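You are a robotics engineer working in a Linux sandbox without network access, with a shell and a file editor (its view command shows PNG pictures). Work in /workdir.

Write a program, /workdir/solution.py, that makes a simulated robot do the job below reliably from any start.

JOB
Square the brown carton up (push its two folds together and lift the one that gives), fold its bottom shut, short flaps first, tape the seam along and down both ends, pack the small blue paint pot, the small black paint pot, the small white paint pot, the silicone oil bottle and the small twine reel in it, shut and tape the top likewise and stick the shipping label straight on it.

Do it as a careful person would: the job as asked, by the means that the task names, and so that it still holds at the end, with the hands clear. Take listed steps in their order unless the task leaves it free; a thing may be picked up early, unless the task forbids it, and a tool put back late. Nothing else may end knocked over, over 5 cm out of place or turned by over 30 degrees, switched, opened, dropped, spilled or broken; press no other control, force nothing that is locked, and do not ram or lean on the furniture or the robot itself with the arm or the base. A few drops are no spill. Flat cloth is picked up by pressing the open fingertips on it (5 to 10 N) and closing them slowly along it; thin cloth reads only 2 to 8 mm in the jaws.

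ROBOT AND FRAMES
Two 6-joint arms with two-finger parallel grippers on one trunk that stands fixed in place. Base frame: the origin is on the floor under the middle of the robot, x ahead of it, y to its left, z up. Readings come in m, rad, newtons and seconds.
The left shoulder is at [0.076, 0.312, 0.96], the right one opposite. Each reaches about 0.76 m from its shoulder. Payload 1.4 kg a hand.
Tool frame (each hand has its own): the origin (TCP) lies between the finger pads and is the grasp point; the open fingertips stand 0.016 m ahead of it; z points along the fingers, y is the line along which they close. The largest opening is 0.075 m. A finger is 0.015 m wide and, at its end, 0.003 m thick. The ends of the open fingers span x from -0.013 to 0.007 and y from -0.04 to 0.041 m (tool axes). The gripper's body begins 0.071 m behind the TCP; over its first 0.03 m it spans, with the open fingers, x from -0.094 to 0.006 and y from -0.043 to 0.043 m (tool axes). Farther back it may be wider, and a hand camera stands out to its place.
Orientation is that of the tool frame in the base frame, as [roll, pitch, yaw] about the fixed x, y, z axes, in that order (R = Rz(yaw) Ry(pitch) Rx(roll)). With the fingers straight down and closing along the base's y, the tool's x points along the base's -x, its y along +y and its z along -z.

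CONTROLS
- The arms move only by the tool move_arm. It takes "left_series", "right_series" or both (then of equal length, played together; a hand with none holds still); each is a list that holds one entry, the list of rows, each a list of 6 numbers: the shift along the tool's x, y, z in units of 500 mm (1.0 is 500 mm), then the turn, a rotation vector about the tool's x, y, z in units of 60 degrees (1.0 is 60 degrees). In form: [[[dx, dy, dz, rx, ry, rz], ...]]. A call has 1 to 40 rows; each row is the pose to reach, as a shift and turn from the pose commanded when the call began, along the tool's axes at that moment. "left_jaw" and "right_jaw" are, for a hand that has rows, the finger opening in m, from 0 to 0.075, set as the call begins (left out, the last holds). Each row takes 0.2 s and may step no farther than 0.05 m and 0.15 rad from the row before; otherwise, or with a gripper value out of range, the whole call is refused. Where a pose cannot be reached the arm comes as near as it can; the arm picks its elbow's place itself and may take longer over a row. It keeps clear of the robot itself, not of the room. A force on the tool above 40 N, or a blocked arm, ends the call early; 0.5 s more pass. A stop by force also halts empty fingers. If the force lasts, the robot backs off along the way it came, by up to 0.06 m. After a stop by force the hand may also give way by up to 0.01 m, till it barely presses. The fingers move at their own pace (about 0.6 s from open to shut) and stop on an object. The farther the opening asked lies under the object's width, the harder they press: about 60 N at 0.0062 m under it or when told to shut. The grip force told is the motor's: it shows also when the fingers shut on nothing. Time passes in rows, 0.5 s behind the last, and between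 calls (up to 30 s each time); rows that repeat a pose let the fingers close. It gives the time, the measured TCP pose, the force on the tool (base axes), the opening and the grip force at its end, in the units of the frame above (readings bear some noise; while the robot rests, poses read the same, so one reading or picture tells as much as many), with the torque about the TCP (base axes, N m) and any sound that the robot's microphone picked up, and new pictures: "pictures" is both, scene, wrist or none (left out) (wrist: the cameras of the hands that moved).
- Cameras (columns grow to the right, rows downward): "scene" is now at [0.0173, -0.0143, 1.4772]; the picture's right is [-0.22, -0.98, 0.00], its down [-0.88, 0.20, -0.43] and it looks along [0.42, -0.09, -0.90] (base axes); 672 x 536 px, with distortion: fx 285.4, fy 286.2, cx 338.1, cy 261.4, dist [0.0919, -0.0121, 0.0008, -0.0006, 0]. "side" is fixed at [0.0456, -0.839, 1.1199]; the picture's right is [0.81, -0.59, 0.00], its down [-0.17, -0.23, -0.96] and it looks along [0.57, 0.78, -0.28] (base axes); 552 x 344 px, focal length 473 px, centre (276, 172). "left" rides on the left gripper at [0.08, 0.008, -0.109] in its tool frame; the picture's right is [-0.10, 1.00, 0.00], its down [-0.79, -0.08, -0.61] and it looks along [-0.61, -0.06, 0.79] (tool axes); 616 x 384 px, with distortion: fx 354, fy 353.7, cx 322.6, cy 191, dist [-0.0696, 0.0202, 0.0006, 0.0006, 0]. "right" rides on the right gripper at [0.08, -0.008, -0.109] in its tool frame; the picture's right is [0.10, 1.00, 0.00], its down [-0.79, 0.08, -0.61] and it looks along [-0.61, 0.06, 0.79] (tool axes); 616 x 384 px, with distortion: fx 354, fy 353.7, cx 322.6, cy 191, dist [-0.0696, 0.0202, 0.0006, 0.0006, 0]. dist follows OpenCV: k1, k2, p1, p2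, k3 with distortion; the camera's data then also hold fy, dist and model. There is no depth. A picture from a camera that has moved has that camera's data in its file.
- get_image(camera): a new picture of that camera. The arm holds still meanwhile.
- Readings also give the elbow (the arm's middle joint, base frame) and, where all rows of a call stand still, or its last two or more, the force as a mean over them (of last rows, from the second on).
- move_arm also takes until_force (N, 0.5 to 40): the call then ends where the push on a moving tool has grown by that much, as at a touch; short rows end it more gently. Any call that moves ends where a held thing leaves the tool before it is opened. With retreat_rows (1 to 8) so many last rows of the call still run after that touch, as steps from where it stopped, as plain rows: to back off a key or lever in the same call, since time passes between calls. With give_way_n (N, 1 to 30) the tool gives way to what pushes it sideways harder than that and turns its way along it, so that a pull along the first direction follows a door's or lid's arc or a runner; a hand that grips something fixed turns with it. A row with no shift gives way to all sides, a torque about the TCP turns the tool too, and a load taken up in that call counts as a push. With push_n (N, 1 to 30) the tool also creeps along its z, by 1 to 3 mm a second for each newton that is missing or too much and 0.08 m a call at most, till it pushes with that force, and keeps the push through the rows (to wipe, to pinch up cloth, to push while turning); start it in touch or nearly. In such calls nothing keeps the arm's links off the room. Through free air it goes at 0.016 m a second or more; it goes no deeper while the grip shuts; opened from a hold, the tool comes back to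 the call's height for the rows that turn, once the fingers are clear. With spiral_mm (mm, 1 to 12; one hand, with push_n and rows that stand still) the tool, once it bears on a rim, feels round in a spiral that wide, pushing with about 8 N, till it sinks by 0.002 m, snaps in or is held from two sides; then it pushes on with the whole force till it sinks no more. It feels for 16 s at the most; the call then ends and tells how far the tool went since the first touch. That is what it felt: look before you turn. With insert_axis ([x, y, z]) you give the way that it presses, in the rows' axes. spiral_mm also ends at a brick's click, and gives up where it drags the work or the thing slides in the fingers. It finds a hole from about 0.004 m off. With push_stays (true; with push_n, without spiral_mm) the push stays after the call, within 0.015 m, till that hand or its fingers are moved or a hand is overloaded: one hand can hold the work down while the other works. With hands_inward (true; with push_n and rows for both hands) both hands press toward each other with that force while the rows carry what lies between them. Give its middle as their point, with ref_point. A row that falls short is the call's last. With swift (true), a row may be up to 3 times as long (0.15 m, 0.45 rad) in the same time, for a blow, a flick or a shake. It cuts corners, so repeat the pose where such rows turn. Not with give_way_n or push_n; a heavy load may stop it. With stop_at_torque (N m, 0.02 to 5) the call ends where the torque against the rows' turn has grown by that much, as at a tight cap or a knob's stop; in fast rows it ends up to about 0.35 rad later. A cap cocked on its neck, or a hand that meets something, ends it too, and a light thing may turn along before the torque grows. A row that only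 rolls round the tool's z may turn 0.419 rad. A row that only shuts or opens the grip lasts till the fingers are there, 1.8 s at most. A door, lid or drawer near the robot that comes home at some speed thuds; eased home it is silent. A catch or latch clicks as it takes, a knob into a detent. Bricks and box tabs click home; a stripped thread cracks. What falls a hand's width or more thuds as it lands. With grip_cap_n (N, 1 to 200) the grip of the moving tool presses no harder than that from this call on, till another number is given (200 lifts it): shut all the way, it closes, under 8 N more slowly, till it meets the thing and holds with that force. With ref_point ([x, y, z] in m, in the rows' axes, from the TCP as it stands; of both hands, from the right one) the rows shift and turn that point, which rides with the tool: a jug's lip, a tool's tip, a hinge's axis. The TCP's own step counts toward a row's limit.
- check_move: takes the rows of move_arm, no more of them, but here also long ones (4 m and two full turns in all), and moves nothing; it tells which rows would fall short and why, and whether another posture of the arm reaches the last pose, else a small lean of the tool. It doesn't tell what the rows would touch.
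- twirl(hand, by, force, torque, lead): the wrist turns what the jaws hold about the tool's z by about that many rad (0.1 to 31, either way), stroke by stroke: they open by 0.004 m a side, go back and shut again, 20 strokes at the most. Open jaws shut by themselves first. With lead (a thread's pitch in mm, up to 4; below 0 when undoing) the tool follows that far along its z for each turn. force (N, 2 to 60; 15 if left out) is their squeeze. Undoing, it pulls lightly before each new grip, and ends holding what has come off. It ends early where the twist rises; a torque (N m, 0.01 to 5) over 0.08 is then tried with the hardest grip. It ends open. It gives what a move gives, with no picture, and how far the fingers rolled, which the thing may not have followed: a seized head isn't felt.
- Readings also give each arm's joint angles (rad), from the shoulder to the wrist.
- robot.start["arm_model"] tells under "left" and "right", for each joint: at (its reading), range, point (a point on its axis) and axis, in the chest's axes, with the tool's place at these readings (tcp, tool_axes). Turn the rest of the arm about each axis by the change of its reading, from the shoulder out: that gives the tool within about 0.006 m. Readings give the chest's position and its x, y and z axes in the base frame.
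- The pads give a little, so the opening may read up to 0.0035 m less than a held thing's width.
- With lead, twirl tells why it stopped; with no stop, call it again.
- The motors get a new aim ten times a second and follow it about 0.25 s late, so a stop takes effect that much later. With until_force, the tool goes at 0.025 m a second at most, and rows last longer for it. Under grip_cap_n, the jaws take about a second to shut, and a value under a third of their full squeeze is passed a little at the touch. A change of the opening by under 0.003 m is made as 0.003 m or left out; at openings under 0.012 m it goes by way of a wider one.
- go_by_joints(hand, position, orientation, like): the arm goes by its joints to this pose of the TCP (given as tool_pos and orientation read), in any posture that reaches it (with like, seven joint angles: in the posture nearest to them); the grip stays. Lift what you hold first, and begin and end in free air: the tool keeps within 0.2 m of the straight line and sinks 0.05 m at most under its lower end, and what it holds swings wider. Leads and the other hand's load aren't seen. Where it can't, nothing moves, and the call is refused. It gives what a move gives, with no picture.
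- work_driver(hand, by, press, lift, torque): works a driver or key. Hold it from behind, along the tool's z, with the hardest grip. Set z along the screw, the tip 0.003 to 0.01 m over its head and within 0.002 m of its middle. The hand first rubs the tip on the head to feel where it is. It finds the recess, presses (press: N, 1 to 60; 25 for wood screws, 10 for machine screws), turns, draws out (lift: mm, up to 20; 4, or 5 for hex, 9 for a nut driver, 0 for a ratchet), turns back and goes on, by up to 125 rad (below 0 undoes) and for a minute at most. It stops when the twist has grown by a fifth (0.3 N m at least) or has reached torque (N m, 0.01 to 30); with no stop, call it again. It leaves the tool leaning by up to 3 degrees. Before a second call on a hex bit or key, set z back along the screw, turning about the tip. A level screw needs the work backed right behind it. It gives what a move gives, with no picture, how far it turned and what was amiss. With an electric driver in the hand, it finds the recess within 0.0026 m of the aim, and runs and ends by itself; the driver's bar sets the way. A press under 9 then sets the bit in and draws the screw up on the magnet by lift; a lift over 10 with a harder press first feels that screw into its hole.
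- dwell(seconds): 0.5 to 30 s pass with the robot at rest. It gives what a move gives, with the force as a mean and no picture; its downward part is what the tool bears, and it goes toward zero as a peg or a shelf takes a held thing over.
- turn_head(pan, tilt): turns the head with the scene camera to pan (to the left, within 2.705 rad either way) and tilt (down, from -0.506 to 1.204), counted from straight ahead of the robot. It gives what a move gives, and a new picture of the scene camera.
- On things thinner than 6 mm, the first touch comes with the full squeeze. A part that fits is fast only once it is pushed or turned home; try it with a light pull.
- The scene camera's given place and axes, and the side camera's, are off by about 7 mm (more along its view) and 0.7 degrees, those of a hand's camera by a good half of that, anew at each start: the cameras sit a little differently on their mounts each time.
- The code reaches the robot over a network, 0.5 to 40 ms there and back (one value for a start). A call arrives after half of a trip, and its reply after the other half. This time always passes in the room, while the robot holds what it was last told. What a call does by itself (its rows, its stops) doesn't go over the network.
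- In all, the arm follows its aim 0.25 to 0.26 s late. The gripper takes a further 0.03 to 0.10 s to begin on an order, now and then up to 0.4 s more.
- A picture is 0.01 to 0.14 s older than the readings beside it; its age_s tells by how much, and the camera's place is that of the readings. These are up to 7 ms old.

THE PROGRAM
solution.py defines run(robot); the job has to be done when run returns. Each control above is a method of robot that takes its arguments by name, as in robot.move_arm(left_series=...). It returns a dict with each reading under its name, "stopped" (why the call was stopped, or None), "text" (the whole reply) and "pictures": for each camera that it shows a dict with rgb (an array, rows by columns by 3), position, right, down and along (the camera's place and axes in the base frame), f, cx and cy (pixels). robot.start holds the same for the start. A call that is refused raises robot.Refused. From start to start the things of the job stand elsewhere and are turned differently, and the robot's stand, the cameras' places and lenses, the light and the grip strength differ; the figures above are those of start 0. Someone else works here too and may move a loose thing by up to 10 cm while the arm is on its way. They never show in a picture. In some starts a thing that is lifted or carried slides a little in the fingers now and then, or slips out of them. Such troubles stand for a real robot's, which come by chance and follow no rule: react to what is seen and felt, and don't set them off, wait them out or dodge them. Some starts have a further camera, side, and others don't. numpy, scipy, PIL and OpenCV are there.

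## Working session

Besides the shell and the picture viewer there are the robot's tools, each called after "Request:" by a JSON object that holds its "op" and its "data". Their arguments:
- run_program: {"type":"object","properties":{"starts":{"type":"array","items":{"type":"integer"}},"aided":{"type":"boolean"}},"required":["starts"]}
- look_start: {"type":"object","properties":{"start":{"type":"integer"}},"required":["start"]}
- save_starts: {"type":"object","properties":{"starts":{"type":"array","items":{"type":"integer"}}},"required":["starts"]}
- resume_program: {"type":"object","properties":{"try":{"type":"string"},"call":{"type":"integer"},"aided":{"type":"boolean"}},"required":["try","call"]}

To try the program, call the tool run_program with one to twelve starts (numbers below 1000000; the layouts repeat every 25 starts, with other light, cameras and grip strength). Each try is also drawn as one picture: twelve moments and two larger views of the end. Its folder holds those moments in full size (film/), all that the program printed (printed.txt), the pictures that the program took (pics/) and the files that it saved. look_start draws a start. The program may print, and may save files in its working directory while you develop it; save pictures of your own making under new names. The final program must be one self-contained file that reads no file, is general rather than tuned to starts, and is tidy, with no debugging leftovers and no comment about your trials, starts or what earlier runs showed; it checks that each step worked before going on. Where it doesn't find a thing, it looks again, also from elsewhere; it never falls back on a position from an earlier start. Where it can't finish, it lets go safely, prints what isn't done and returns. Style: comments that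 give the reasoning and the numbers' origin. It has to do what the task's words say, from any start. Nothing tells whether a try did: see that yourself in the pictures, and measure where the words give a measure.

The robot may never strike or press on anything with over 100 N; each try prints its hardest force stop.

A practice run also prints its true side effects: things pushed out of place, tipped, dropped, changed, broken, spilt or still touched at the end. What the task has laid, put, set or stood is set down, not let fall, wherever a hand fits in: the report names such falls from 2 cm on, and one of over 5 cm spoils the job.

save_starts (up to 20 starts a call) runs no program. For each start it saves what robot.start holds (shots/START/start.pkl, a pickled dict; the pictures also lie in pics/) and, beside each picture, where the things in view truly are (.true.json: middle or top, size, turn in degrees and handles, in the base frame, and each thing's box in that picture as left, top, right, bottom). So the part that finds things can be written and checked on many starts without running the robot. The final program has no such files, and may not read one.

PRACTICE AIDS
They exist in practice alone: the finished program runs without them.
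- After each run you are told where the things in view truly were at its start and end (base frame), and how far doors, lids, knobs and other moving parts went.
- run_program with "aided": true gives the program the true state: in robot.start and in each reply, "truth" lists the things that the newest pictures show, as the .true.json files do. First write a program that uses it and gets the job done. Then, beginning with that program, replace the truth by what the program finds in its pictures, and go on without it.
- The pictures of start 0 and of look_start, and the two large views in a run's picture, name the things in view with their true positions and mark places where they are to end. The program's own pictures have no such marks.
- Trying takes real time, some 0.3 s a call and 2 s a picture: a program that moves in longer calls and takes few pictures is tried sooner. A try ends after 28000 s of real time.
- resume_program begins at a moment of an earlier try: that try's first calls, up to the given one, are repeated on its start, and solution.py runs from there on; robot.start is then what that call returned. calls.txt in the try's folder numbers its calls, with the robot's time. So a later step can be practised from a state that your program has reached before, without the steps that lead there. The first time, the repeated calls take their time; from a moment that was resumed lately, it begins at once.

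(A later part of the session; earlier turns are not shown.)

```bash
cd /workdir; cat geo.py plan.py
```

```text
from kin import *
TABLE=0.74
# height over the TCP, farthest -x, thickness
FINGER=np.array([(-0.016,-0.012,0.003),(0,-0.022,0.007),(0.02,-0.038,0.012),(0.04,-0.058,0.018),(0.05,-0.075,0.023),(0.058,-0.097,0.028),(0.071,-0.097,0.028)])
def hand_points(o):
    P=[]
    for h in (-0.016,-0.008,0,0.01,0.02,0.03,0.04,0.05,0.058,0.071):
        x0=np.interp(h,FINGER[:,0],FINGER[:,1]); t=np.interp(h,FINGER[:,0],FINGER[:,2])
        for x in np.linspace(x0,0.006,2+int(-x0/0.025)):
            for y in (o/2,o/2+t): P+=[(x,y,-h),(x,-y,-h)]
    for x in (-0.088,-0.057,-0.025,0.006):
        for y in (-0.043,0,0.043): P+=[(x,y,-0.073),(x,y,-0.087)]
    for h in (0.105,0.125,0.145):
        for a in np.arange(8)*np.pi/4: P.append((-0.044+0.03*np.cos(a),0.03*np.sin(a),-h))
    P+=[(-0.095,y,-0.108) for y in (-0.015,0.015)]+[(x,0,-0.112) for x in (0.01,0.035,0.06)]
    P+=[(0.086+dx,dy,-0.117+dz) for dx,dz in ((0.017,0),(-0.017,0),(0,0.017),(0,-0.017)) for dy in (-0.02,0.02)]
    return np.array(P)
def arm_balls(h,q):
    sh,el,w5,w6,M=links(h,q); l=unit(w6-w5); t=np.cross(UP,unit((w5-sh)*[1,1,0]+1e-9)); x5=np.cross(t,l)
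    B=[(w6,0.036),(w6-0.05*x5,0.036),(w5,0.045),(w5-0.04*x5+0.03*l,0.035)]+[(el+(w5-el)*u,0.05) for u in (0,0.25,0.5,0.75)]+[(sh+(el-sh)*u,0.055) for u in (0.33,0.66)]
    return np.array([b[0] for b in B]),np.array([b[1] for b in B])
def box(M,size): return (inv(M),np.asarray(size,float)/2)
def distance(P,boxes):
    d=np.full(len(P),9.)
    for I,half in boxes:
        e=np.abs(app(I,P))-half; d=np.minimum(d,np.linalg.norm(np.maximum(e,0),axis=1)+np.minimum(e.max(1),0))
    return d
def clearance(h,M,o,boxes,skip=0.0,q=None):
    P=hand_points(o); P=P[P[:,2]<=0.0161-skip]
    if q is None: q=ik(h,M)[0]
    C,r=arm_balls(h,q)
    return min(distance(app(M,P),boxes).min(),(distance(C,boxes)-r).min())
def aim(head,tilt,roll=0):
    """tool z leans by tilt from straight down toward the compass heading head; roll 0: camera underneath"""
    return Rz(head)@Ry(-tilt)@DOWN@Rz(roll)
KP=np.array([80,80,80,10,10,10.])
def pressed(h,M,F,at=(0,0,0)):
    q=ik(h,M)[0]; F=np.asarray(F,float)
    return fk(h,q+jac(h,q).T@np.r_[F,np.cross(M[:3,:3]@np.asarray(at,float),F)]/KP)
ROLLER=np.array([0.234,-0.032,0]); GUN_COM=np.array([0.115,0.012,0]); GUN_W=3.7
def gun_grip(beta,rev,gx=0.03,gz=-0.002):
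    z=np.array([np.sin(np.radians(beta)),0,-np.cos(np.radians(beta))])
    return T([gx,0,gz],axes(z,[1 if rev else -1,0,0.0]))
def gun_at(c,u,al):
    a=np.radians(al); x=-UP*np.cos(a)-u*np.sin(a); y=-u*np.cos(a)+UP*np.sin(a)
    R=np.c_[x,y,np.cross(x,y)]; return T(c-R@ROLLER,R)
def loaded(h,M,g): return pressed(h,M,[0,0,GUN_W],app(inv(g),GUN_COM))
HL,HW,HH,FLAP=0.1055,0.078,0.0505,0.076
def carton_boxes(C,top=0,bottom=0):
    """carton frame: x along the seam's normal (width), y along the seam, z from bottom to top; walls and straight flaps as thin plates"""
    z0=-HH-(FLAP if bottom==0 else 0); z1=HH+(FLAP if top==0 else 0); m=(z0+z1)/2; hgt=z1-z0
    return [box(C@T([s*HW,0,m]),[0.003,2*HL,hgt]) for s in (1,-1)]+[box(C@T([0,s*HL,m]),[2*HW,0.003,hgt]) for s in (1,-1)]
TABLE_BOX=box(T([0.7,0,0.64]),[0.8,1.6,0.2])
def flap_grip(end,normal,s,gamma,flip,depth=0.018):
    n=np.array(normal,float); a=np.array([0,0,-end*1.]); t=np.cross(n,a)
    p=n*(HL if normal[1] else HW)+t*s-a*(HH+FLAP-depth)
    z=a*np.cos(np.radians(gamma))+t*np.sin(np.radians(gamma))
    return T(p,np.c_[np.cross(n*flip,z),n*flip,z])
from geo import *
from scipy.sparse.csgraph import dijkstra
from scipy.spatial.distance import cdist
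def chain(h,Q):
    Q=np.atleast_2d(Q); s=SIDE[h]; az=s*Q[:,0]
    e=np.c_[np.cos(az),np.sin(az),0*az]; t=np.cross(UP,e)
    d=lambda a:np.cos(a)[:,None]*e+np.sin(a)[:,None]*UP
    sh=np.array([0.06,-0.3*s,SH_Z])+R0*e
    a=np.pi/2-Q[:,1]; el=sh+L1*d(a); w5=el+L2*d(a-Q[:,2]+BEND); l=d(a-Q[:,2]-Q[:,3]); w6=w5+L3*l; x5=np.cross(t,l)
    R=np.stack([x5,t,l],2)@Rot.from_euler('XZ',s*np.c_[Q[:,4]-np.pi/2,Q[:,5]]).as_matrix()
    balls=[w6,w6-0.05*x5,w5,w5-0.04*x5+0.03*l]+[el+(w5-el)*u for u in (0,0.25,0.5,0.75)]+[sh+(el-sh)*u for u in (0.33,0.66)]
    return w6+R@TCP,R,np.stack(balls,1)
ARM_R=np.array([0.036,0.036,0.045,0.035,0.05,0.05,0.05,0.05,0.055,0.055])
HAND_BALLS=np.array([[-0.005,0,-0.01,0.03],[-0.04,0,-0.07,0.06],[-0.044,0,-0.12,0.045],[0.03,0,-0.112,0.025],[0.086,0,-0.117,0.03]])
def body(h,Q,o,load=None):
    p,R,B=chain(h,Q); P=np.c_[hand_points(o),np.zeros(len(hand_points(o)))]
    if load is not None: P=np.r_[P,load]
    return np.concatenate([p[:,None]+P[:,:3]@R.transpose(0,2,1),B],1),np.r_[P[:,3],ARM_R]
def balls_of(h,q,load=None):
    p,R,B=chain(h,q); H=HAND_BALLS if load is None else np.r_[HAND_BALLS,load]
    return np.r_[np.c_[p[0]+H[:,:3]@R[0].T,H[:,3]],np.c_[B[0],ARM_R]]
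def room(h,Q,o,boxes,balls=None,load=None):
    P,r=body(h,Q,o,load); F=P.reshape(-1,3); d=distance(F,boxes)
    if balls is not None: d=np.minimum(d,(cdist(F,balls[:,:3])-balls[:,3]).min(1))
    own=distance(F,TRUNK).reshape(P.shape[:2])[:,:-5]-r[:-5]+0.003
    return np.minimum((d.reshape(P.shape[:2])-r).min(1),own.min(1))
REACH=np.array([0.45,0.4,0.35,0.25,0.2,0.12])
rng=np.random.default_rng(0)
def route(h,q0,q1,clear,margin=0.03):
    ends=np.array([q0,q1]); c=np.minimum(clear(ends),margin)-0.002
    def free(Q): return clear(Q)>=np.minimum(margin,(c+0.15*cdist(Q*REACH,ends*REACH)).min(1))
    def edge(a,b): return free(np.linspace(a,b,2+int(np.linalg.norm((a-b)*REACH)/0.012))).all()
    if edge(q0,q1): return [q1]
    for spread in (0.08,0.14,0.2):
        Q=ends[0]+rng.uniform(-0.2,1.2,(300,1)).clip(0,1)*(q1-q0)+rng.normal(size=(300,6))*rng.uniform(0.2,1,(300,1))*spread/REACH.clip(0.3)
        Q=Q.clip(LO+0.05,HI-0.05); Q[:,2]=Q[:,2].clip(0.6); Q=np.r_[ends,Q[free(Q)][:120]]
        W=cdist(Q*REACH,Q*REACH)**1.3; good=set()
        for _ in range(400):
            cost,before=dijkstra(W,indices=1,return_predecessors=True)
            if np.isinf(cost[0]): break
            way=[0]
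            while way[-1]!=1: way.append(before[way[-1]])
            for i,j in zip(way,way[1:]):
                if (i,j) not in good and not edge(Q[i],Q[j]): W[i,j]=W[j,i]=0; break
                good.add((i,j))
            else: return list(Q[way[1:]])
TRUNK=[box(T([0,0,0.5]),[0.316,0.75,0.73]),box(T([0,0,0.945]),[0.18,0.82,0.15]),box(T([0,0,1.25]),[0.14,0.16,0.6])]
def other(h): return 'left' if h=='right' else 'right'
def travel(b,h,M,boxes,jaw=None,load=None,margin=0.03,**kw):
    o=max(b.r[h+'_opening'],jaw or 0); q1,m=ik(h,M)
    assert m>-0.01,('unreachable',h,q1,m)
    q0=ik(h,b.cmd[h])[0].clip(LO,HI); B=balls_of(other(h),ik(other(h),b.pose(other(h)))[0])
    way=route(h,q0,q1.clip(LO,HI),lambda Q:room(h,Q,o,boxes+[TABLE_BOX],B,load),margin)
    assert way,'no route'
    return b.swing(h,*[fk(h,q) for q in way],jaw=jaw,**kw)
def solid(C): return box(C,[2*HW,2*HL,2*(HH+FLAP)])
ITEMS15=[box(T([0.39,0.17,0.78]),[0.17,0.21,0.085]),box(T([0.6,0.14,0.78]),[0.14,0.14,0.08]),box(T([0.47,-0.70,0.77]),[0.35,0.2,0.06])]

def dense(o):
    P=[]
    for h in np.arange(-0.016,0.072,0.004):
        x0=np.interp(h,FINGER[:,0],FINGER[:,1]); t=np.interp(h,FINGER[:,0],FINGER[:,2])
        for x in np.linspace(x0,0.006,2+int(-x0/0.005)):
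            for y in (o/2,o/2+t): P+=[(x,y,-h),(x,-y,-h)]
    P+=[(x,y,z) for x in np.arange(-0.09,0.007,0.006) for y in np.arange(-0.043,0.044,0.006) for z in (-0.073,-0.087)]
    return np.r_[P,hand_points(o)]
def ctruth(b,end='bottom',say=True):
    """frame on the table under the standing carton: y toward the end that is on the left"""
    b.truth={}; b.look('scene'); t=b.truth; P={}
    for n in ('left','right','front','back'):
        v=t.get(f'brown carton {n} {end} flap')
        if v: P[n]=np.array(v['pivot'])
    ang={n.split()[2][0]+n.split()[3][0]:v['now'] for n,v in t.items() if 'now' in v and ('wall' not in n or 'left' in n or 'right' in n)}
    if 'left' in P and 'right' in P: c=(P['left']+P['right'])/2; u=P['left']-P['right']
    elif 'front' in P and 'back' in P: c=(P['front']+P['back'])/2; u=np.cross(UP,P['back']-P['front'])
    else: print('   no carton',list(P),ang); return None
    if 'front' in P: u=np.array(t[f'brown carton front {end} flap']['axis'])
    if u[1]<0: u=-u
    yaw=np.degrees(np.arctan2(-u[0],u[1]))
    if say: print('   C',c,round(yaw),' '.join(f'{k}={v}' for k,v in sorted(ang.items(),key=lambda x:x[0][::-1]) if abs(v)>1))
    return T([c[0],c[1],TABLE],Rz(yaw))
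def tipat(p,R): return T(p,R)@T([0.003,0,-0.016])
def choose(h,options,boxes=(),o=0.0,say=True):
    """options: (name, list of poses); the one with the best joint margin and room"""
    best=None
    for name,Ms in options:
        qm=[ik(h,M) for M in Ms]; m=min(x[1] for x in qm)
        if m<0 and best: continue
        c=room(h,np.array([x[0] for x in qm]),o,list(boxes)+[TABLE_BOX]).min() if m>0 else 0
        sc=min(m,0.25)+10*min(c,0.015)-name[0]
        if best is None or sc>best[0]: best=(sc,name,Ms,m,c)
    if say: print('   chose',h,np.round(best[1][1:],3),round(best[3],2),round(best[4],3))
    return best[1][1:]
def stand_box(C,top=0.253): return box(C@T([0,0,top/2]),[0.16,0.215,top])
import itertools
SIDES={'left':(np.array([0,1.,0]),HL,HW),'right':(np.array([0,-1.,0]),HL,HW),'far':(np.array([1.,0,0]),HW,HL),'near':(np.array([-1.,0,0]),HW,HL)}
def hinge(C,H,side,a):
    """frame on the flap: origin mid hinge, z along the flap, x its outer normal"""
    n,d,_=SIDES[side]; return C@T(n*d+UP*H,axes(UP,n)@Ry(-a))
def plates(C,H,ang):
    out=[]
    for side,(n,d,half) in SIDES.items():
        out.append(box(hinge(C,H,side,0)@T([0,0,-H/2]),[0.004,2*half,H]))
        if side in ang: out.append(box(hinge(C,H,side,ang[side])@T([0,0,FLAP/2]),[0.004,2*half,FLAP]))
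    return out
def on_flap(C,H,side,a,R,rot,s=0,gap=0.003): return tipat(app(hinge(C,H,side,a),[gap,s,R]),rot)
DENSE=dense(0.0); DENSE=DENSE[DENSE[:,2]<-0.005][::3]
def pick(h,poses,obst,heads,tilts,rolls,say=True,pref=lambda hd,t,r:0,pts=DENSE):
    """poses(R)->list of poses, obst: list of boxes for each"""
    res=[]
    for hd,t,r in itertools.product(heads,tilts,rolls):
        Ms=poses(aim(hd,t,r)); m=min(ik(h,M)[1] for M in (Ms[0],Ms[-1]))
        if m<0.05: continue
        c=min(distance(app(M,pts),B).min() for M,B in zip(Ms,obst))
        res.append((min(m,0.2)+20*min(c,0.012)-pref(hd,t,r),hd,t,r,round(m,2),round(c,3)))
    res.sort(key=lambda x:-x[0])
    if say: print('   pick',h,*[tuple(float(v) for v in x[1:]) for x in res[:3]])
    return aim(*res[0][1:4])
def servo(b,h,Ms,cap=14,gain=1.0,v=0.02,log=None,**kw):
    """lead the measured pose along Ms; the command runs ahead by what the soft joints lose, by at most cap N"""
    for M in Ms:
        q=ik(h,M)[0]; qc=ik(h,b.cmd[h])[0]; qm=ik(h,b.pose(h))[0]
        d=(qc-qm)*gain; F=np.linalg.lstsq(jac(h,q)[:3].T/KP[:,None],d,rcond=None)[0]
        d*=min(1,cap/max(np.linalg.norm(F),1e-6))
        b.line(h,fk(h,np.clip(q+d,LO+0.005,HI-0.005)),v=v,**kw); kw.pop('jaw',0)
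    e=(b.pose(h)[:3,3]-M[:3,3])*1000
    print(f"   {h[0]} off",e.round(0),'F',b.r[h+'_ft_force'])
SLOPE=np.array([-0.032,0,-0.012]); TOE=np.array([-0.011,0,0.016]); FLAT=np.array([0.006,0,-0.012]); HEEL=np.array([0.006,0,0.016])
def rim(C,H,side,a,R,at=SLOPE,toe=TOE,s=0,up=0):
    Hn=hinge(C,H,side,a); M=T(app(Hn,[0,s,0.078]),R)@T(-at); p=app(inv(Hn),app(M,toe))
    if p[0]<0.002: M=T(app(Hn,[0.002,p[1],p[2]+np.clip((0.002-p[0]),0,0.06-p[2])]),R)@T(-toe)
    return moved(M,UP*up)
def face(C,H,side,a,R,at,r=0.06,s=0,gap=0.002): return T(app(hinge(C,H,side,a),[gap,s,r]),R)@T(-np.array(at))
def moved(M,d):
    M=M.copy(); M[:3,3]+=d; return M
```

```bash
cd /workdir; cat fold.py tape.py
```

```text
from lib import *
from plan import *
L,R_='left','right'
FL=0.078
def on(C,H,side,a,R,at,r,s=0,gap=0.002): return T(app(hinge(C,H,side,a),[gap,s,r]),R)@T(-np.array(at))
def press_edge(C,H,side,a,R,toe,along,d=0.018,s=0):
    """the finger's side bears on the flap's edge d from the toe, till the flap lies along it and the toe takes over"""
    toe=np.array(toe); Hn=hinge(C,H,side,a); v=Hn[:3,:3].T@R@unit(along)*d
    if v[0]<0: return on(C,H,side,a,R,toe+unit(along)*d,FL,s,0)
    v0=hinge(C,H,side,0)[:3,:3].T@R@unit(along)*d
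    return on(C,H,side,a,R,toe,FL-np.hypot(v0[0],v0[2]),s-v0[1],0)
def clear(b,h,Ms,o,obst,tag=''):
    Q=np.array([ik(h,M)[0] for M in Ms]); D=dense(o); D=D[D[:,2]<-0.008]
    c=np.array([distance(app(M,D),obst).min() for M in Ms])
    g=other(h); A,ra=body(g,ik(g,b.pose(g))[0],b.r[g+'_opening']); B,rb=body(h,Q,o)
    k=min((cdist(A[0],x)-ra[:,None]-rb).min() for x in B)
    print(f'   {tag}: joints {min(ik(h,M)[1] for M in Ms):.2f} card {c.min()*1000:.0f}@{c.argmin()} other {k*1000:.0f}'); return Ms
def crease_poses(C,H,side,fwd,x,lean0=35,r=0.056):
    k=SIDES[side][0][1]; toe=np.array([-0.003,-k*0.0405,0.016]); along=np.array([0,-k*0.34,-1])
    R=lambda lean:C[:3,:3]@Rx(k*lean)@aim(0,fwd)
    s=-k*x
    A=[press_edge(C,H,side,a,R(lean0),toe,along,FL-r,s) for a in range(0,57,8)]
    B=[on(C,H,side,a,R(np.interp(a,[56,110],[lean0,0])),toe,r,s,0) for a in range(64,129,8)]
    return A+B,[T(app(C,[x,k*(HL-0.003),H-0.036]),R(0))@T([0.003,0,-0.016])]
def crease(b,h,H,end,side,fwd=10,x=-0.02,goal=None):
    C=ctruth(b,end); A,B=crease_poses(C,H,side,fwd,x); longs=plates(C,H,dict(near=0,far=0))[-4:]
    travel(b,h,moved(A[0],UP*0.04),[stand_box(C,H+FL)],jaw=0.075,margin=0.015)
    clear(b,h,A,0.075,longs,side); clear(b,h,B,0.01,longs,side)
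    servo(b,h,[moved(A[0],UP*0.012)]+A[:8],cap=9); ctruth(b,end); b.look('side')
    servo(b,h,A[8:],cap=12); ctruth(b,end); b.look('side')
    for u in (0.25,0.5,0.75,1): servo(b,h,[blend(A[-1],B[0],u)],cap=12,jaw=0.075-0.068*u); ctruth(b,end)
    if goal is not None:
        b.grip(h,0.0,grip_cap_n=15); C=ctruth(b,end); g=inv(C)@b.pose(h); servo(b,h,[blend(C,goal,u)@g for u in (0.3,0.6,1,1)],cap=6); ctruth(b,end); b.grip(h,0.0,grip_cap_n=200)
    b.show(h); b.look('side')
    b.line(h,b.pose(h),jaw=0.03,hold=1)
    M=b.pose(h); b.line(h,moved(M,UP*0.02),jaw=0.06,v=0.01); b.line(h,moved(M,UP*0.14),v=0.02); ctruth(b,end); b.look('side')
TIPS=np.array([[x,y,0.016] for x in (-0.012,0.006) for y in (-0.003,0.003)])
BASE=np.array([[x,y,-0.04] for x in (-0.058,0.006) for y in (-0.018,0.018)])
def profile(C,H,side,R):
    """seen along the hinge: the finger's edge that faces the flap (toe, direction, angle from upright)"""
    N=hinge(C,H,side,0)[:3,:3].T@R; E=(BASE-TIPS)@N.T; ang=np.degrees(np.arctan2(-E[:,0],E[:,2])); i=ang.argmax()
    return TIPS[i],(BASE-TIPS)[i]/np.hypot(E[i,0],E[i,2]),ang[i]
def long_poses(C,H,side,R,s,top=104,r=0.056):
    toe,e,ang=profile(C,H,side,R); d=FL-r; out=[]
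    for a in list(range(0,top,8))+[top]:
        if a<ang: out.append(on(C,H,side,a,R,toe+e*d,FL,s+(hinge(C,H,side,0)[:3,:3].T@R@e*d)[1],0))
        else: out.append(on(C,H,side,a,R,toe,r,s,0))
    return out
def long_search(h,C,H,side,ang,n=4):
    res=[]; obst=plates(C,H,ang)[1:]; obst=[o for o in plates(C,H,ang)]
    for hd,t,r in itertools.product(range(-150,151,15),range(10,81,10),range(-120,121,30)):
        R=aim(hd,t,r); a=profile(C,H,side,R)[2]
        if not 50<a<75: continue
        Ms=long_poses(C,H,side,R,0); m=min(ik(h,M)[1] for M in (moved(Ms[0],UP*0.03),Ms[-1]))
        if m<0.1: continue
        c=min(distance(app(M,DENSE[DENSE[:,2]<-0.02]),obst).min() for M in Ms[::3]+Ms[-1:])
        res.append((min(m,0.3)+20*min(c,0.02)-abs(a-62)/100,hd,t,r,round(a),round(m,2),round(c*1000)))
    res.sort(key=lambda x:-x[0]); return [tuple(float(v) for v in x[1:]) for x in res[:n]]
def fold_long(b,h,H,end,side,R,s=0,top=104):
    C=ctruth(b,end); A=long_poses(C,H,side,C[:3,:3]@R,s,top)
    travel(b,h,moved(A[0],UP*0.035),[stand_box(C,H+FL)],jaw=0,margin=0.015)
    clear(b,h,A,0,plates(C,H,{}),side)
    servo(b,h,[moved(A[0],UP*0.012)]+A[:8],cap=10); ctruth(b,end); b.look('side')
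    servo(b,h,A[8:]+A[-1:],cap=18); ctruth(b,end); b.look('side')
    b.line(h,A[-1],A[8],moved(A[5],UP*0.06),v=0.02)
def hold_poses(C,H,y,R): return [(T(app(C,[0,y,H+0.002+0.054*np.cos(np.radians(a))]),C[:3,:3]@R)@T(-HEEL),2*(HW-0.054*np.sin(np.radians(a)))-0.003) for a in (45,55,65,75,85,91)]
def capture(b,H,end,y=0.05,R=aim(-90,45)):
    C=ctruth(b,end); P=hold_poses(C,H,y,R)
    travel(b,L,moved(P[0][0],UP*0.05),[stand_box(C,H+0.06)],jaw=0.075,margin=0.015)
    clear(b,L,[p[0] for p in P],0.06,plates(C,H,{}),'hold'); servo(b,L,[moved(P[0][0],UP*0.02)]); b.look('left')
    for M,o in P: servo(b,L,[M],cap=14,jaw=min(o,0.075))
    ctruth(b,end); b.look('side'); b.show(L)
def hold_right(b,H,end):
    C=ctruth(b,end); R0=C[:3,:3]@aim(-40,17,-120); R1=C[:3,:3]@aim(35,18,-55)
    A=long_poses(C,H,'right',R0,0.035,88); A+=[on(C,H,'right',a,blend(T(R=R0),T(R=R1),u)[:3,:3],[0,0,0.016],0.056,0.035,0) for a,u in ((92,0.5),(96,1))]
    travel(b,R_,moved(A[0],UP*0.03),[stand_box(C,H+FL)],jaw=0,margin=0.015)
    clear(b,R_,A,0,plates(C,H,dict(near=0,far=0))[-4:],'hold right')
    servo(b,R_,[moved(A[0],UP*0.012)]+A[:8],cap=9); ctruth(b,end); b.look('side')
    servo(b,R_,A[8:],cap=12); ctruth(b,end); b.look('side')

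def fold_far(b,H,end):
    C=ctruth(b,end); R0=C[:3,:3]@aim(-10,38,-90); R1=C[:3,:3]@aim(-10,20,-90)
    A=long_poses(C,H,'far',R0,0,56); toe=profile(C,H,'far',R0)[0]; A+=[on(C,H,'far',a,blend(T(R=R0),T(R=R1),(a-56)/36)[:3,:3],toe,0.05,0,0) for a in (65,74,83,92,92)]
    travel(b,R_,moved(A[0],UP*0.035),[stand_box(C,H+FL)],jaw=0,margin=0.015)
    servo(b,R_,[moved(A[0],UP*0.012)]+A[:8],cap=10); ctruth(b,end)
    servo(b,R_,A[8:],cap=18); ctruth(b,end); b.look('side')
    b.line(R_,A[-1],A[8],moved(A[5],UP*0.06),v=0.02)
from fold import *
GG=gun_grip(15,1,0.02)
GUN_BALLS=np.array([[x,y,0,r] for x,y,r in ((-0.04,0,0.025),(0,0,0.025),(0.04,0,0.025),(0.125,0.028,0.058),(0.17,0,0.035),(0.225,-0.025,0.032))])
def gun_load(g): return np.c_[app(inv(g),GUN_BALLS[:,:3]),GUN_BALLS[:,3]]
def gun_pick(b,G,g,boxes):
    h=R_; travel(b,h,moved(G@g,UP*0.08),boxes,jaw=0.06); b.line(h,G@g,v=0.02); settle(b,h,G@g); b.grip(h,0); b.show(h)
def tape_path(C,H):
    u=C[:3,1]; at=lambda y,z:app(C,[0,y,z]); r=0.012
    return u,at,r
def roller(b,C,GG,tag=""):
    P=b.pose(R_)@inv(GG); x=inv(C)[:3,:3]@P[:3,0]
    print('  roller',tag,np.round(app(inv(C),app(P,ROLLER))*1000),'al',round(np.degrees(np.arctan2(-x[1],-x[2]))),'F',b.r['right_ft_force'],b.r.get('sound',''))
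def true_grip(b,g):
    b.truth.pop('red tape gun',0); b.look('scene'); t=b.truth.get('red tape gun')
    if not t: print('   gun not seen'); return g
    G=b.pose(R_)@inv(g); a=unit(G[:3,:3]@[0.093,0.019,0]); c=unit(np.subtract(t['centre'],t['handles'][0]))
    G2=T(t['handles'][0],Rot.from_rotvec(np.cross(a,c)).as_matrix()@G[:3,:3])
    print('   roller true - thought',np.round((app(G2,ROLLER)-app(G,ROLLER))*1000)); return inv(G2)@b.pose(R_)
def lean_on(b,h,M,n,F,at,weight=0,sink=0.004,**kw):
    """one step toward pose M while the point `at` (tool axes) pushes along n with F newtons"""
    P=b.pose(h); n=unit(n); M=moved(M,n*min(n@(app(P,at)-app(M,at)),sink))
    q=ik(h,M)[0]; qm=ik(h,P)[0]; d=ik(h,b.cmd[h])[0]-qm
    W=np.linalg.solve(jac(h,qm).T,KP*d); now=n@(W[:3]-weight*UP)
    last=getattr(b,'push',{}).get(h)
    if last is not None: d-=jac(h,qm).T@np.r_[last,np.cross(P[:3,:3]@at,last)]/KP
    push=n*(F-now)+(0 if last is None else n*(n@last)); push=n*np.clip(n@push,0.6*F,F+3)
    d+=jac(h,q).T@np.r_[push,np.cross(M[:3,:3]@at,push)]/KP; b.push={h:push}
    b.line(h,fk(h,np.clip(q+d,LO+0.005,HI-0.005)),v=0.012,**kw); return now
def crops(b): b.look('side')
RR=0.012
def seam(H,drop=0.058,step=0.01,wide=0.012):
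    """roller centre (y,z), push direction (y,z), gun lean"""
    out=[]; a=HL+RR; top=H+0.003+RR
    for z in np.arange(H-drop,H-wide,step): out.append((-a,z,0))
    for t in (15,30,45,60,75): out.append((-HL-RR*np.cos(np.radians(t))+wide*max(t-45,0)/45,H+0.003+RR*np.sin(np.radians(t))-wide*max(45-t,0)/45,t))
    for y in np.arange(-HL+wide,0.001,step*1.3): out.append((y,top,90))
    out+=[(-y,z,180-t) for y,z,t in out[::-1] if y<-0.003]
    return [(y,z,t,np.interp(t,[0,90],[0,8]) if t<90 else np.interp(t,[90,180],[42,52]) if t>90 else np.interp(y,[-0.09,0,0.09],[8,20,42])) for y,z,t in out]
def tape_run(b,C,g,path,F,off,tag=''):
    at=app(inv(g),ROLLER); u=C[:3,1]
    for y,z,t,al in path:
        n=u*np.cos(np.radians(t))-UP*np.sin(np.radians(t))
        f=lean_on(b,R_,gun_at(app(C,[0,y,z]+off),u,al)@g,n,F,at,GUN_W,sink=0.02)
        p=app(inv(C),app(b.pose(R_),at))-[0,y,z]
        print(f'({t:.0f} {f:.1f}',*np.round(p*1000).astype(int),end=') ')
    print(); return p
FRIC=np.array([0.4,1.1,0.7,0.07,0.06,0.07])
def torque(h,q,F,at): 
    return jac(h,q).T@np.r_[F,np.cross(fk(h,q)[:3,:3]@at,F)]
class Lean:
    def __init__(s,b,h,g): s.b=b; s.h=h; s.g=g; s.bias=np.zeros(3); s.off=np.zeros(3); s.q=ik(h,b.pose(h))[0]; s.fr=np.zeros(6)
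    def step(s,G,n,F,follow=0.02):
        b,h,g=s.b,s.h,s.g; at=app(inv(g),ROLLER); goal=app(G,ROLLER)
        s.off=s.off-n*(n@s.off)+n*np.clip(n@s.off,-0.03,follow); s.bias-=n*(n@s.bias)
        q=ik(h,moved(G,s.off)@g)[0]; k=np.clip(np.abs(q-s.q)/0.01,0,1); s.fr+=k*(np.sign(q-s.q)*FRIC-s.fr); s.q=q
        tau=torque(h,q,n*F+s.bias,at)+torque(h,q,UP*GUN_W,app(inv(g),GUN_COM))+s.fr
        b.line(h,fk(h,np.clip(q+tau/KP,LO+0.005,HI-0.005)),v=0.012)
        e=app(b.pose(h),at)-goal-s.off; s.off+=n*(n@e); s.bias=np.clip(s.bias-80*(e-n*(n@e)),-5,5); return e
def tape_run(ln,C,path,F):
    u=C[:3,1]; b=ln.b
    for y,z,t,al in path:
        n=u*np.cos(np.radians(t))-UP*np.sin(np.radians(t))
        ln.step(gun_at(app(C,[0,y,z]),u,al),n,F); p=app(inv(C),app(b.pose(R_)@inv(ln.g),ROLLER))-[0,y,z]
        print(f'({t:.0f} {-n@(b.force(R_)+UP*GUN_W):.1f}',*np.round(p*1000).astype(int),end=') ')
    print()
class Roll:
    """roller in the seam's plane: (y,z) in the carton's frame"""
    def __init__(s,b,C,g): s.b=b; s.C=C; s.g=g; s.at=app(inv(g),ROLLER); s.bias=np.zeros(3); s.q=ik(R_,b.pose(R_))[0]; s.fr=np.zeros(6); s.p=s.where()
    def where(s): return app(inv(s.C),app(s.b.pose(R_),s.at))
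    def step(s,t,ds,F,al):
        b=s.b; c,k=np.cos(np.radians(t)),np.sin(np.radians(t)); n=np.array([0,c,-k]); along=np.array([0,k,c]); R=s.C[:3,:3]
        goal=s.p*[0,1,1]+along*ds; s.bias-=n*(n@s.bias)
        q=ik(R_,gun_at(app(s.C,goal),R[:,1],al)@s.g)[0]; s.fr+=np.clip(np.abs(q-s.q)/0.008,0,1)*(np.sign(q-s.q)*FRIC-s.fr); s.q=q
        tau=torque(R_,q,R@(n*F+s.bias),s.at)+torque(R_,q,UP*GUN_W,app(inv(s.g),GUN_COM))+s.fr
        b.line(R_,fk(R_,np.clip(q+tau/KP,LO+0.005,HI-0.005)),v=0.008)
        s.p=s.where(); e=s.p-goal; s.bias=np.clip(s.bias-150*(e-n*(n@e)),-6,6)
        print(f'({t:.0f} {-(R@n)@(b.force(R_)+UP*GUN_W):.1f}',*np.round(s.p*1000).astype(int),end=') ')
    def corner(s,t0,F0,F1,al):
        n=np.array([0,np.cos(np.radians(t0)),-np.sin(np.radians(t0))]); base=n@s.p; t=0
        for i in range(22):
            s.step(t0+max(t-10,0),0.004,np.interp(t,[0,90],[F0,F1]),al); d=n@s.p-base; base=min(base,n@s.p)
            if d>RR+0.002: print(); return
            t=np.degrees(np.arccos(1-np.clip(d-0.001,0,RR)/RR))
        raise RuntimeError('corner')
def under(b,C,H,g):
    QR=iks(R_,[gun_at(app(C,[0,y,z]),C[:3,1],al)@g for y,z,al in ((0.08,H+0.015,42),(0.118,H+0.01,50),(0.118,H-0.06,50),(0.135,H-0.06,25))])[0]
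    B,rb=body(R_,QR,0.022,gun_load(g)); B=B.reshape(-1,3); rb=np.tile(rb,4); res=[]
    for y,hd,t,r in itertools.product((-0.07,-0.04,-0.01),range(-55,1,11),(60,70,80),(-90,-45,45,90,112)):
        M=tipat(app(C,[-0.055,y,H+0.004]),aim(hd,t,r)); q,m=ik(L,M)
        if m<0.05 or ik(L,pressed(L,M,-UP*10))[1]<0.02: continue
        A,ra=body(L,q,0); k=(cdist(A[0],B)-ra[:,None]-rb).min(); c=distance(app(M,DENSE[DENSE[:,2]<-0.03]),[stand_box(C,H)]).min()
        res.append((min(k,0.05)+min(c,0.005)*3+min(m,0.2)/20,k,c,y,hd,t,r,M))
    best=max(res,key=lambda x:x[0]); print('  under',np.round(best[1:7],3)); return best[-1]
def strip_start(r,H):
    for i in range(2): r.step(0,0,4,0)
    while r.p[2]<H-0.02: r.step(0,0.01,4,0)
    wall=r.p[1]
    while r.p[2]<H+0.011 and r.p[1]<wall+0.01: r.step(0,0.005,2.5,0)
    r.bias[1:]=0; print()
    r.step(90,wall+0.014-r.p[1],3,1); r.step(90,0.003,6,2); return wall
class Roll:
    """roller in the seam's plane: (y,z) in the carton's frame"""
    def __init__(s,b,C,g): s.b=b; s.C=C; s.g=g; s.at=app(inv(g),ROLLER); s.bias=np.zeros(3); s.q=ik(R_,b.pose(R_))[0]; s.fr=np.zeros(6); s.p=s.where()
    def where(s): return app(inv(s.C),app(s.b.pose(R_),s.at))
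    def to(s,y,z,t,F,al):
        b=s.b; n=np.array([0,np.cos(np.radians(t)),-np.sin(np.radians(t))]); R=s.C[:3,:3]
        goal=np.array([0,y,z]); s.bias-=0.4*n*(n@s.bias)
        q=ik(R_,gun_at(app(s.C,goal),R[:,1],al)@s.g)[0]; s.fr+=np.clip(np.abs(q-s.q)/0.008,0,1)*(np.sign(q-s.q)*FRIC*0.8-s.fr); s.q=q
        tau=torque(R_,q,R@(n*F+s.bias),s.at)+torque(R_,q,UP*GUN_W,app(inv(s.g),GUN_COM))+s.fr
        b.line(R_,fk(R_,np.clip(q+tau/KP,LO+0.005,HI-0.005)),v=0.008)
        s.p=s.where(); e=s.p-goal; s.bias=np.clip(s.bias-80*(e-n*(n@e)),-3,3)
        print(f'({t:.0f} {-(R@n)@(b.force(R_)+UP*GUN_W):.1f}',*np.round(s.p*1000).astype(int),end=') ')
        if np.abs(e).max()>0.04: raise RuntimeError('roller lost')
def strip_start(r,H):
    z=H-0.056; top=H+0.003+RR
    for i in range(3): r.to(min(r.p[1],-0.09),z,0,4,0)
    wall=r.p[1]
    for z in np.arange(z+0.01,H-0.01,0.01): r.to(wall,z,0,4,0); wall=(wall+r.p[1])/2
    print()
    for z in np.arange(H-0.006,top+0.012,0.004):
        r.to(wall,z,0,2.5,0)
        if r.p[2]>top-0.004: break
    for y,t,F in ((0.010,45,2.5),(0.016,60,2.5),(0.021,80,3),(0.026,90,5)): r.to(wall+y,top,t,F,1)
    print(); return wall
def strip_end(r,H,al,F=3):
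    top=r.p[2]; y=r.p[1]
    while r.p[2]>top-0.005 and y<0.14: y+=0.004; r.to(y,top,90,5,al)
    y=r.p[1]+0.003; print(); r.to(y,top-0.012,120,3,al); r.to(y,top-0.018,160,2,al); wall=y
    for z in np.arange(top-0.022,H-0.06,-0.008): r.to(max(r.p[1],wall-0.03),z,180,F,al)
    print()
```

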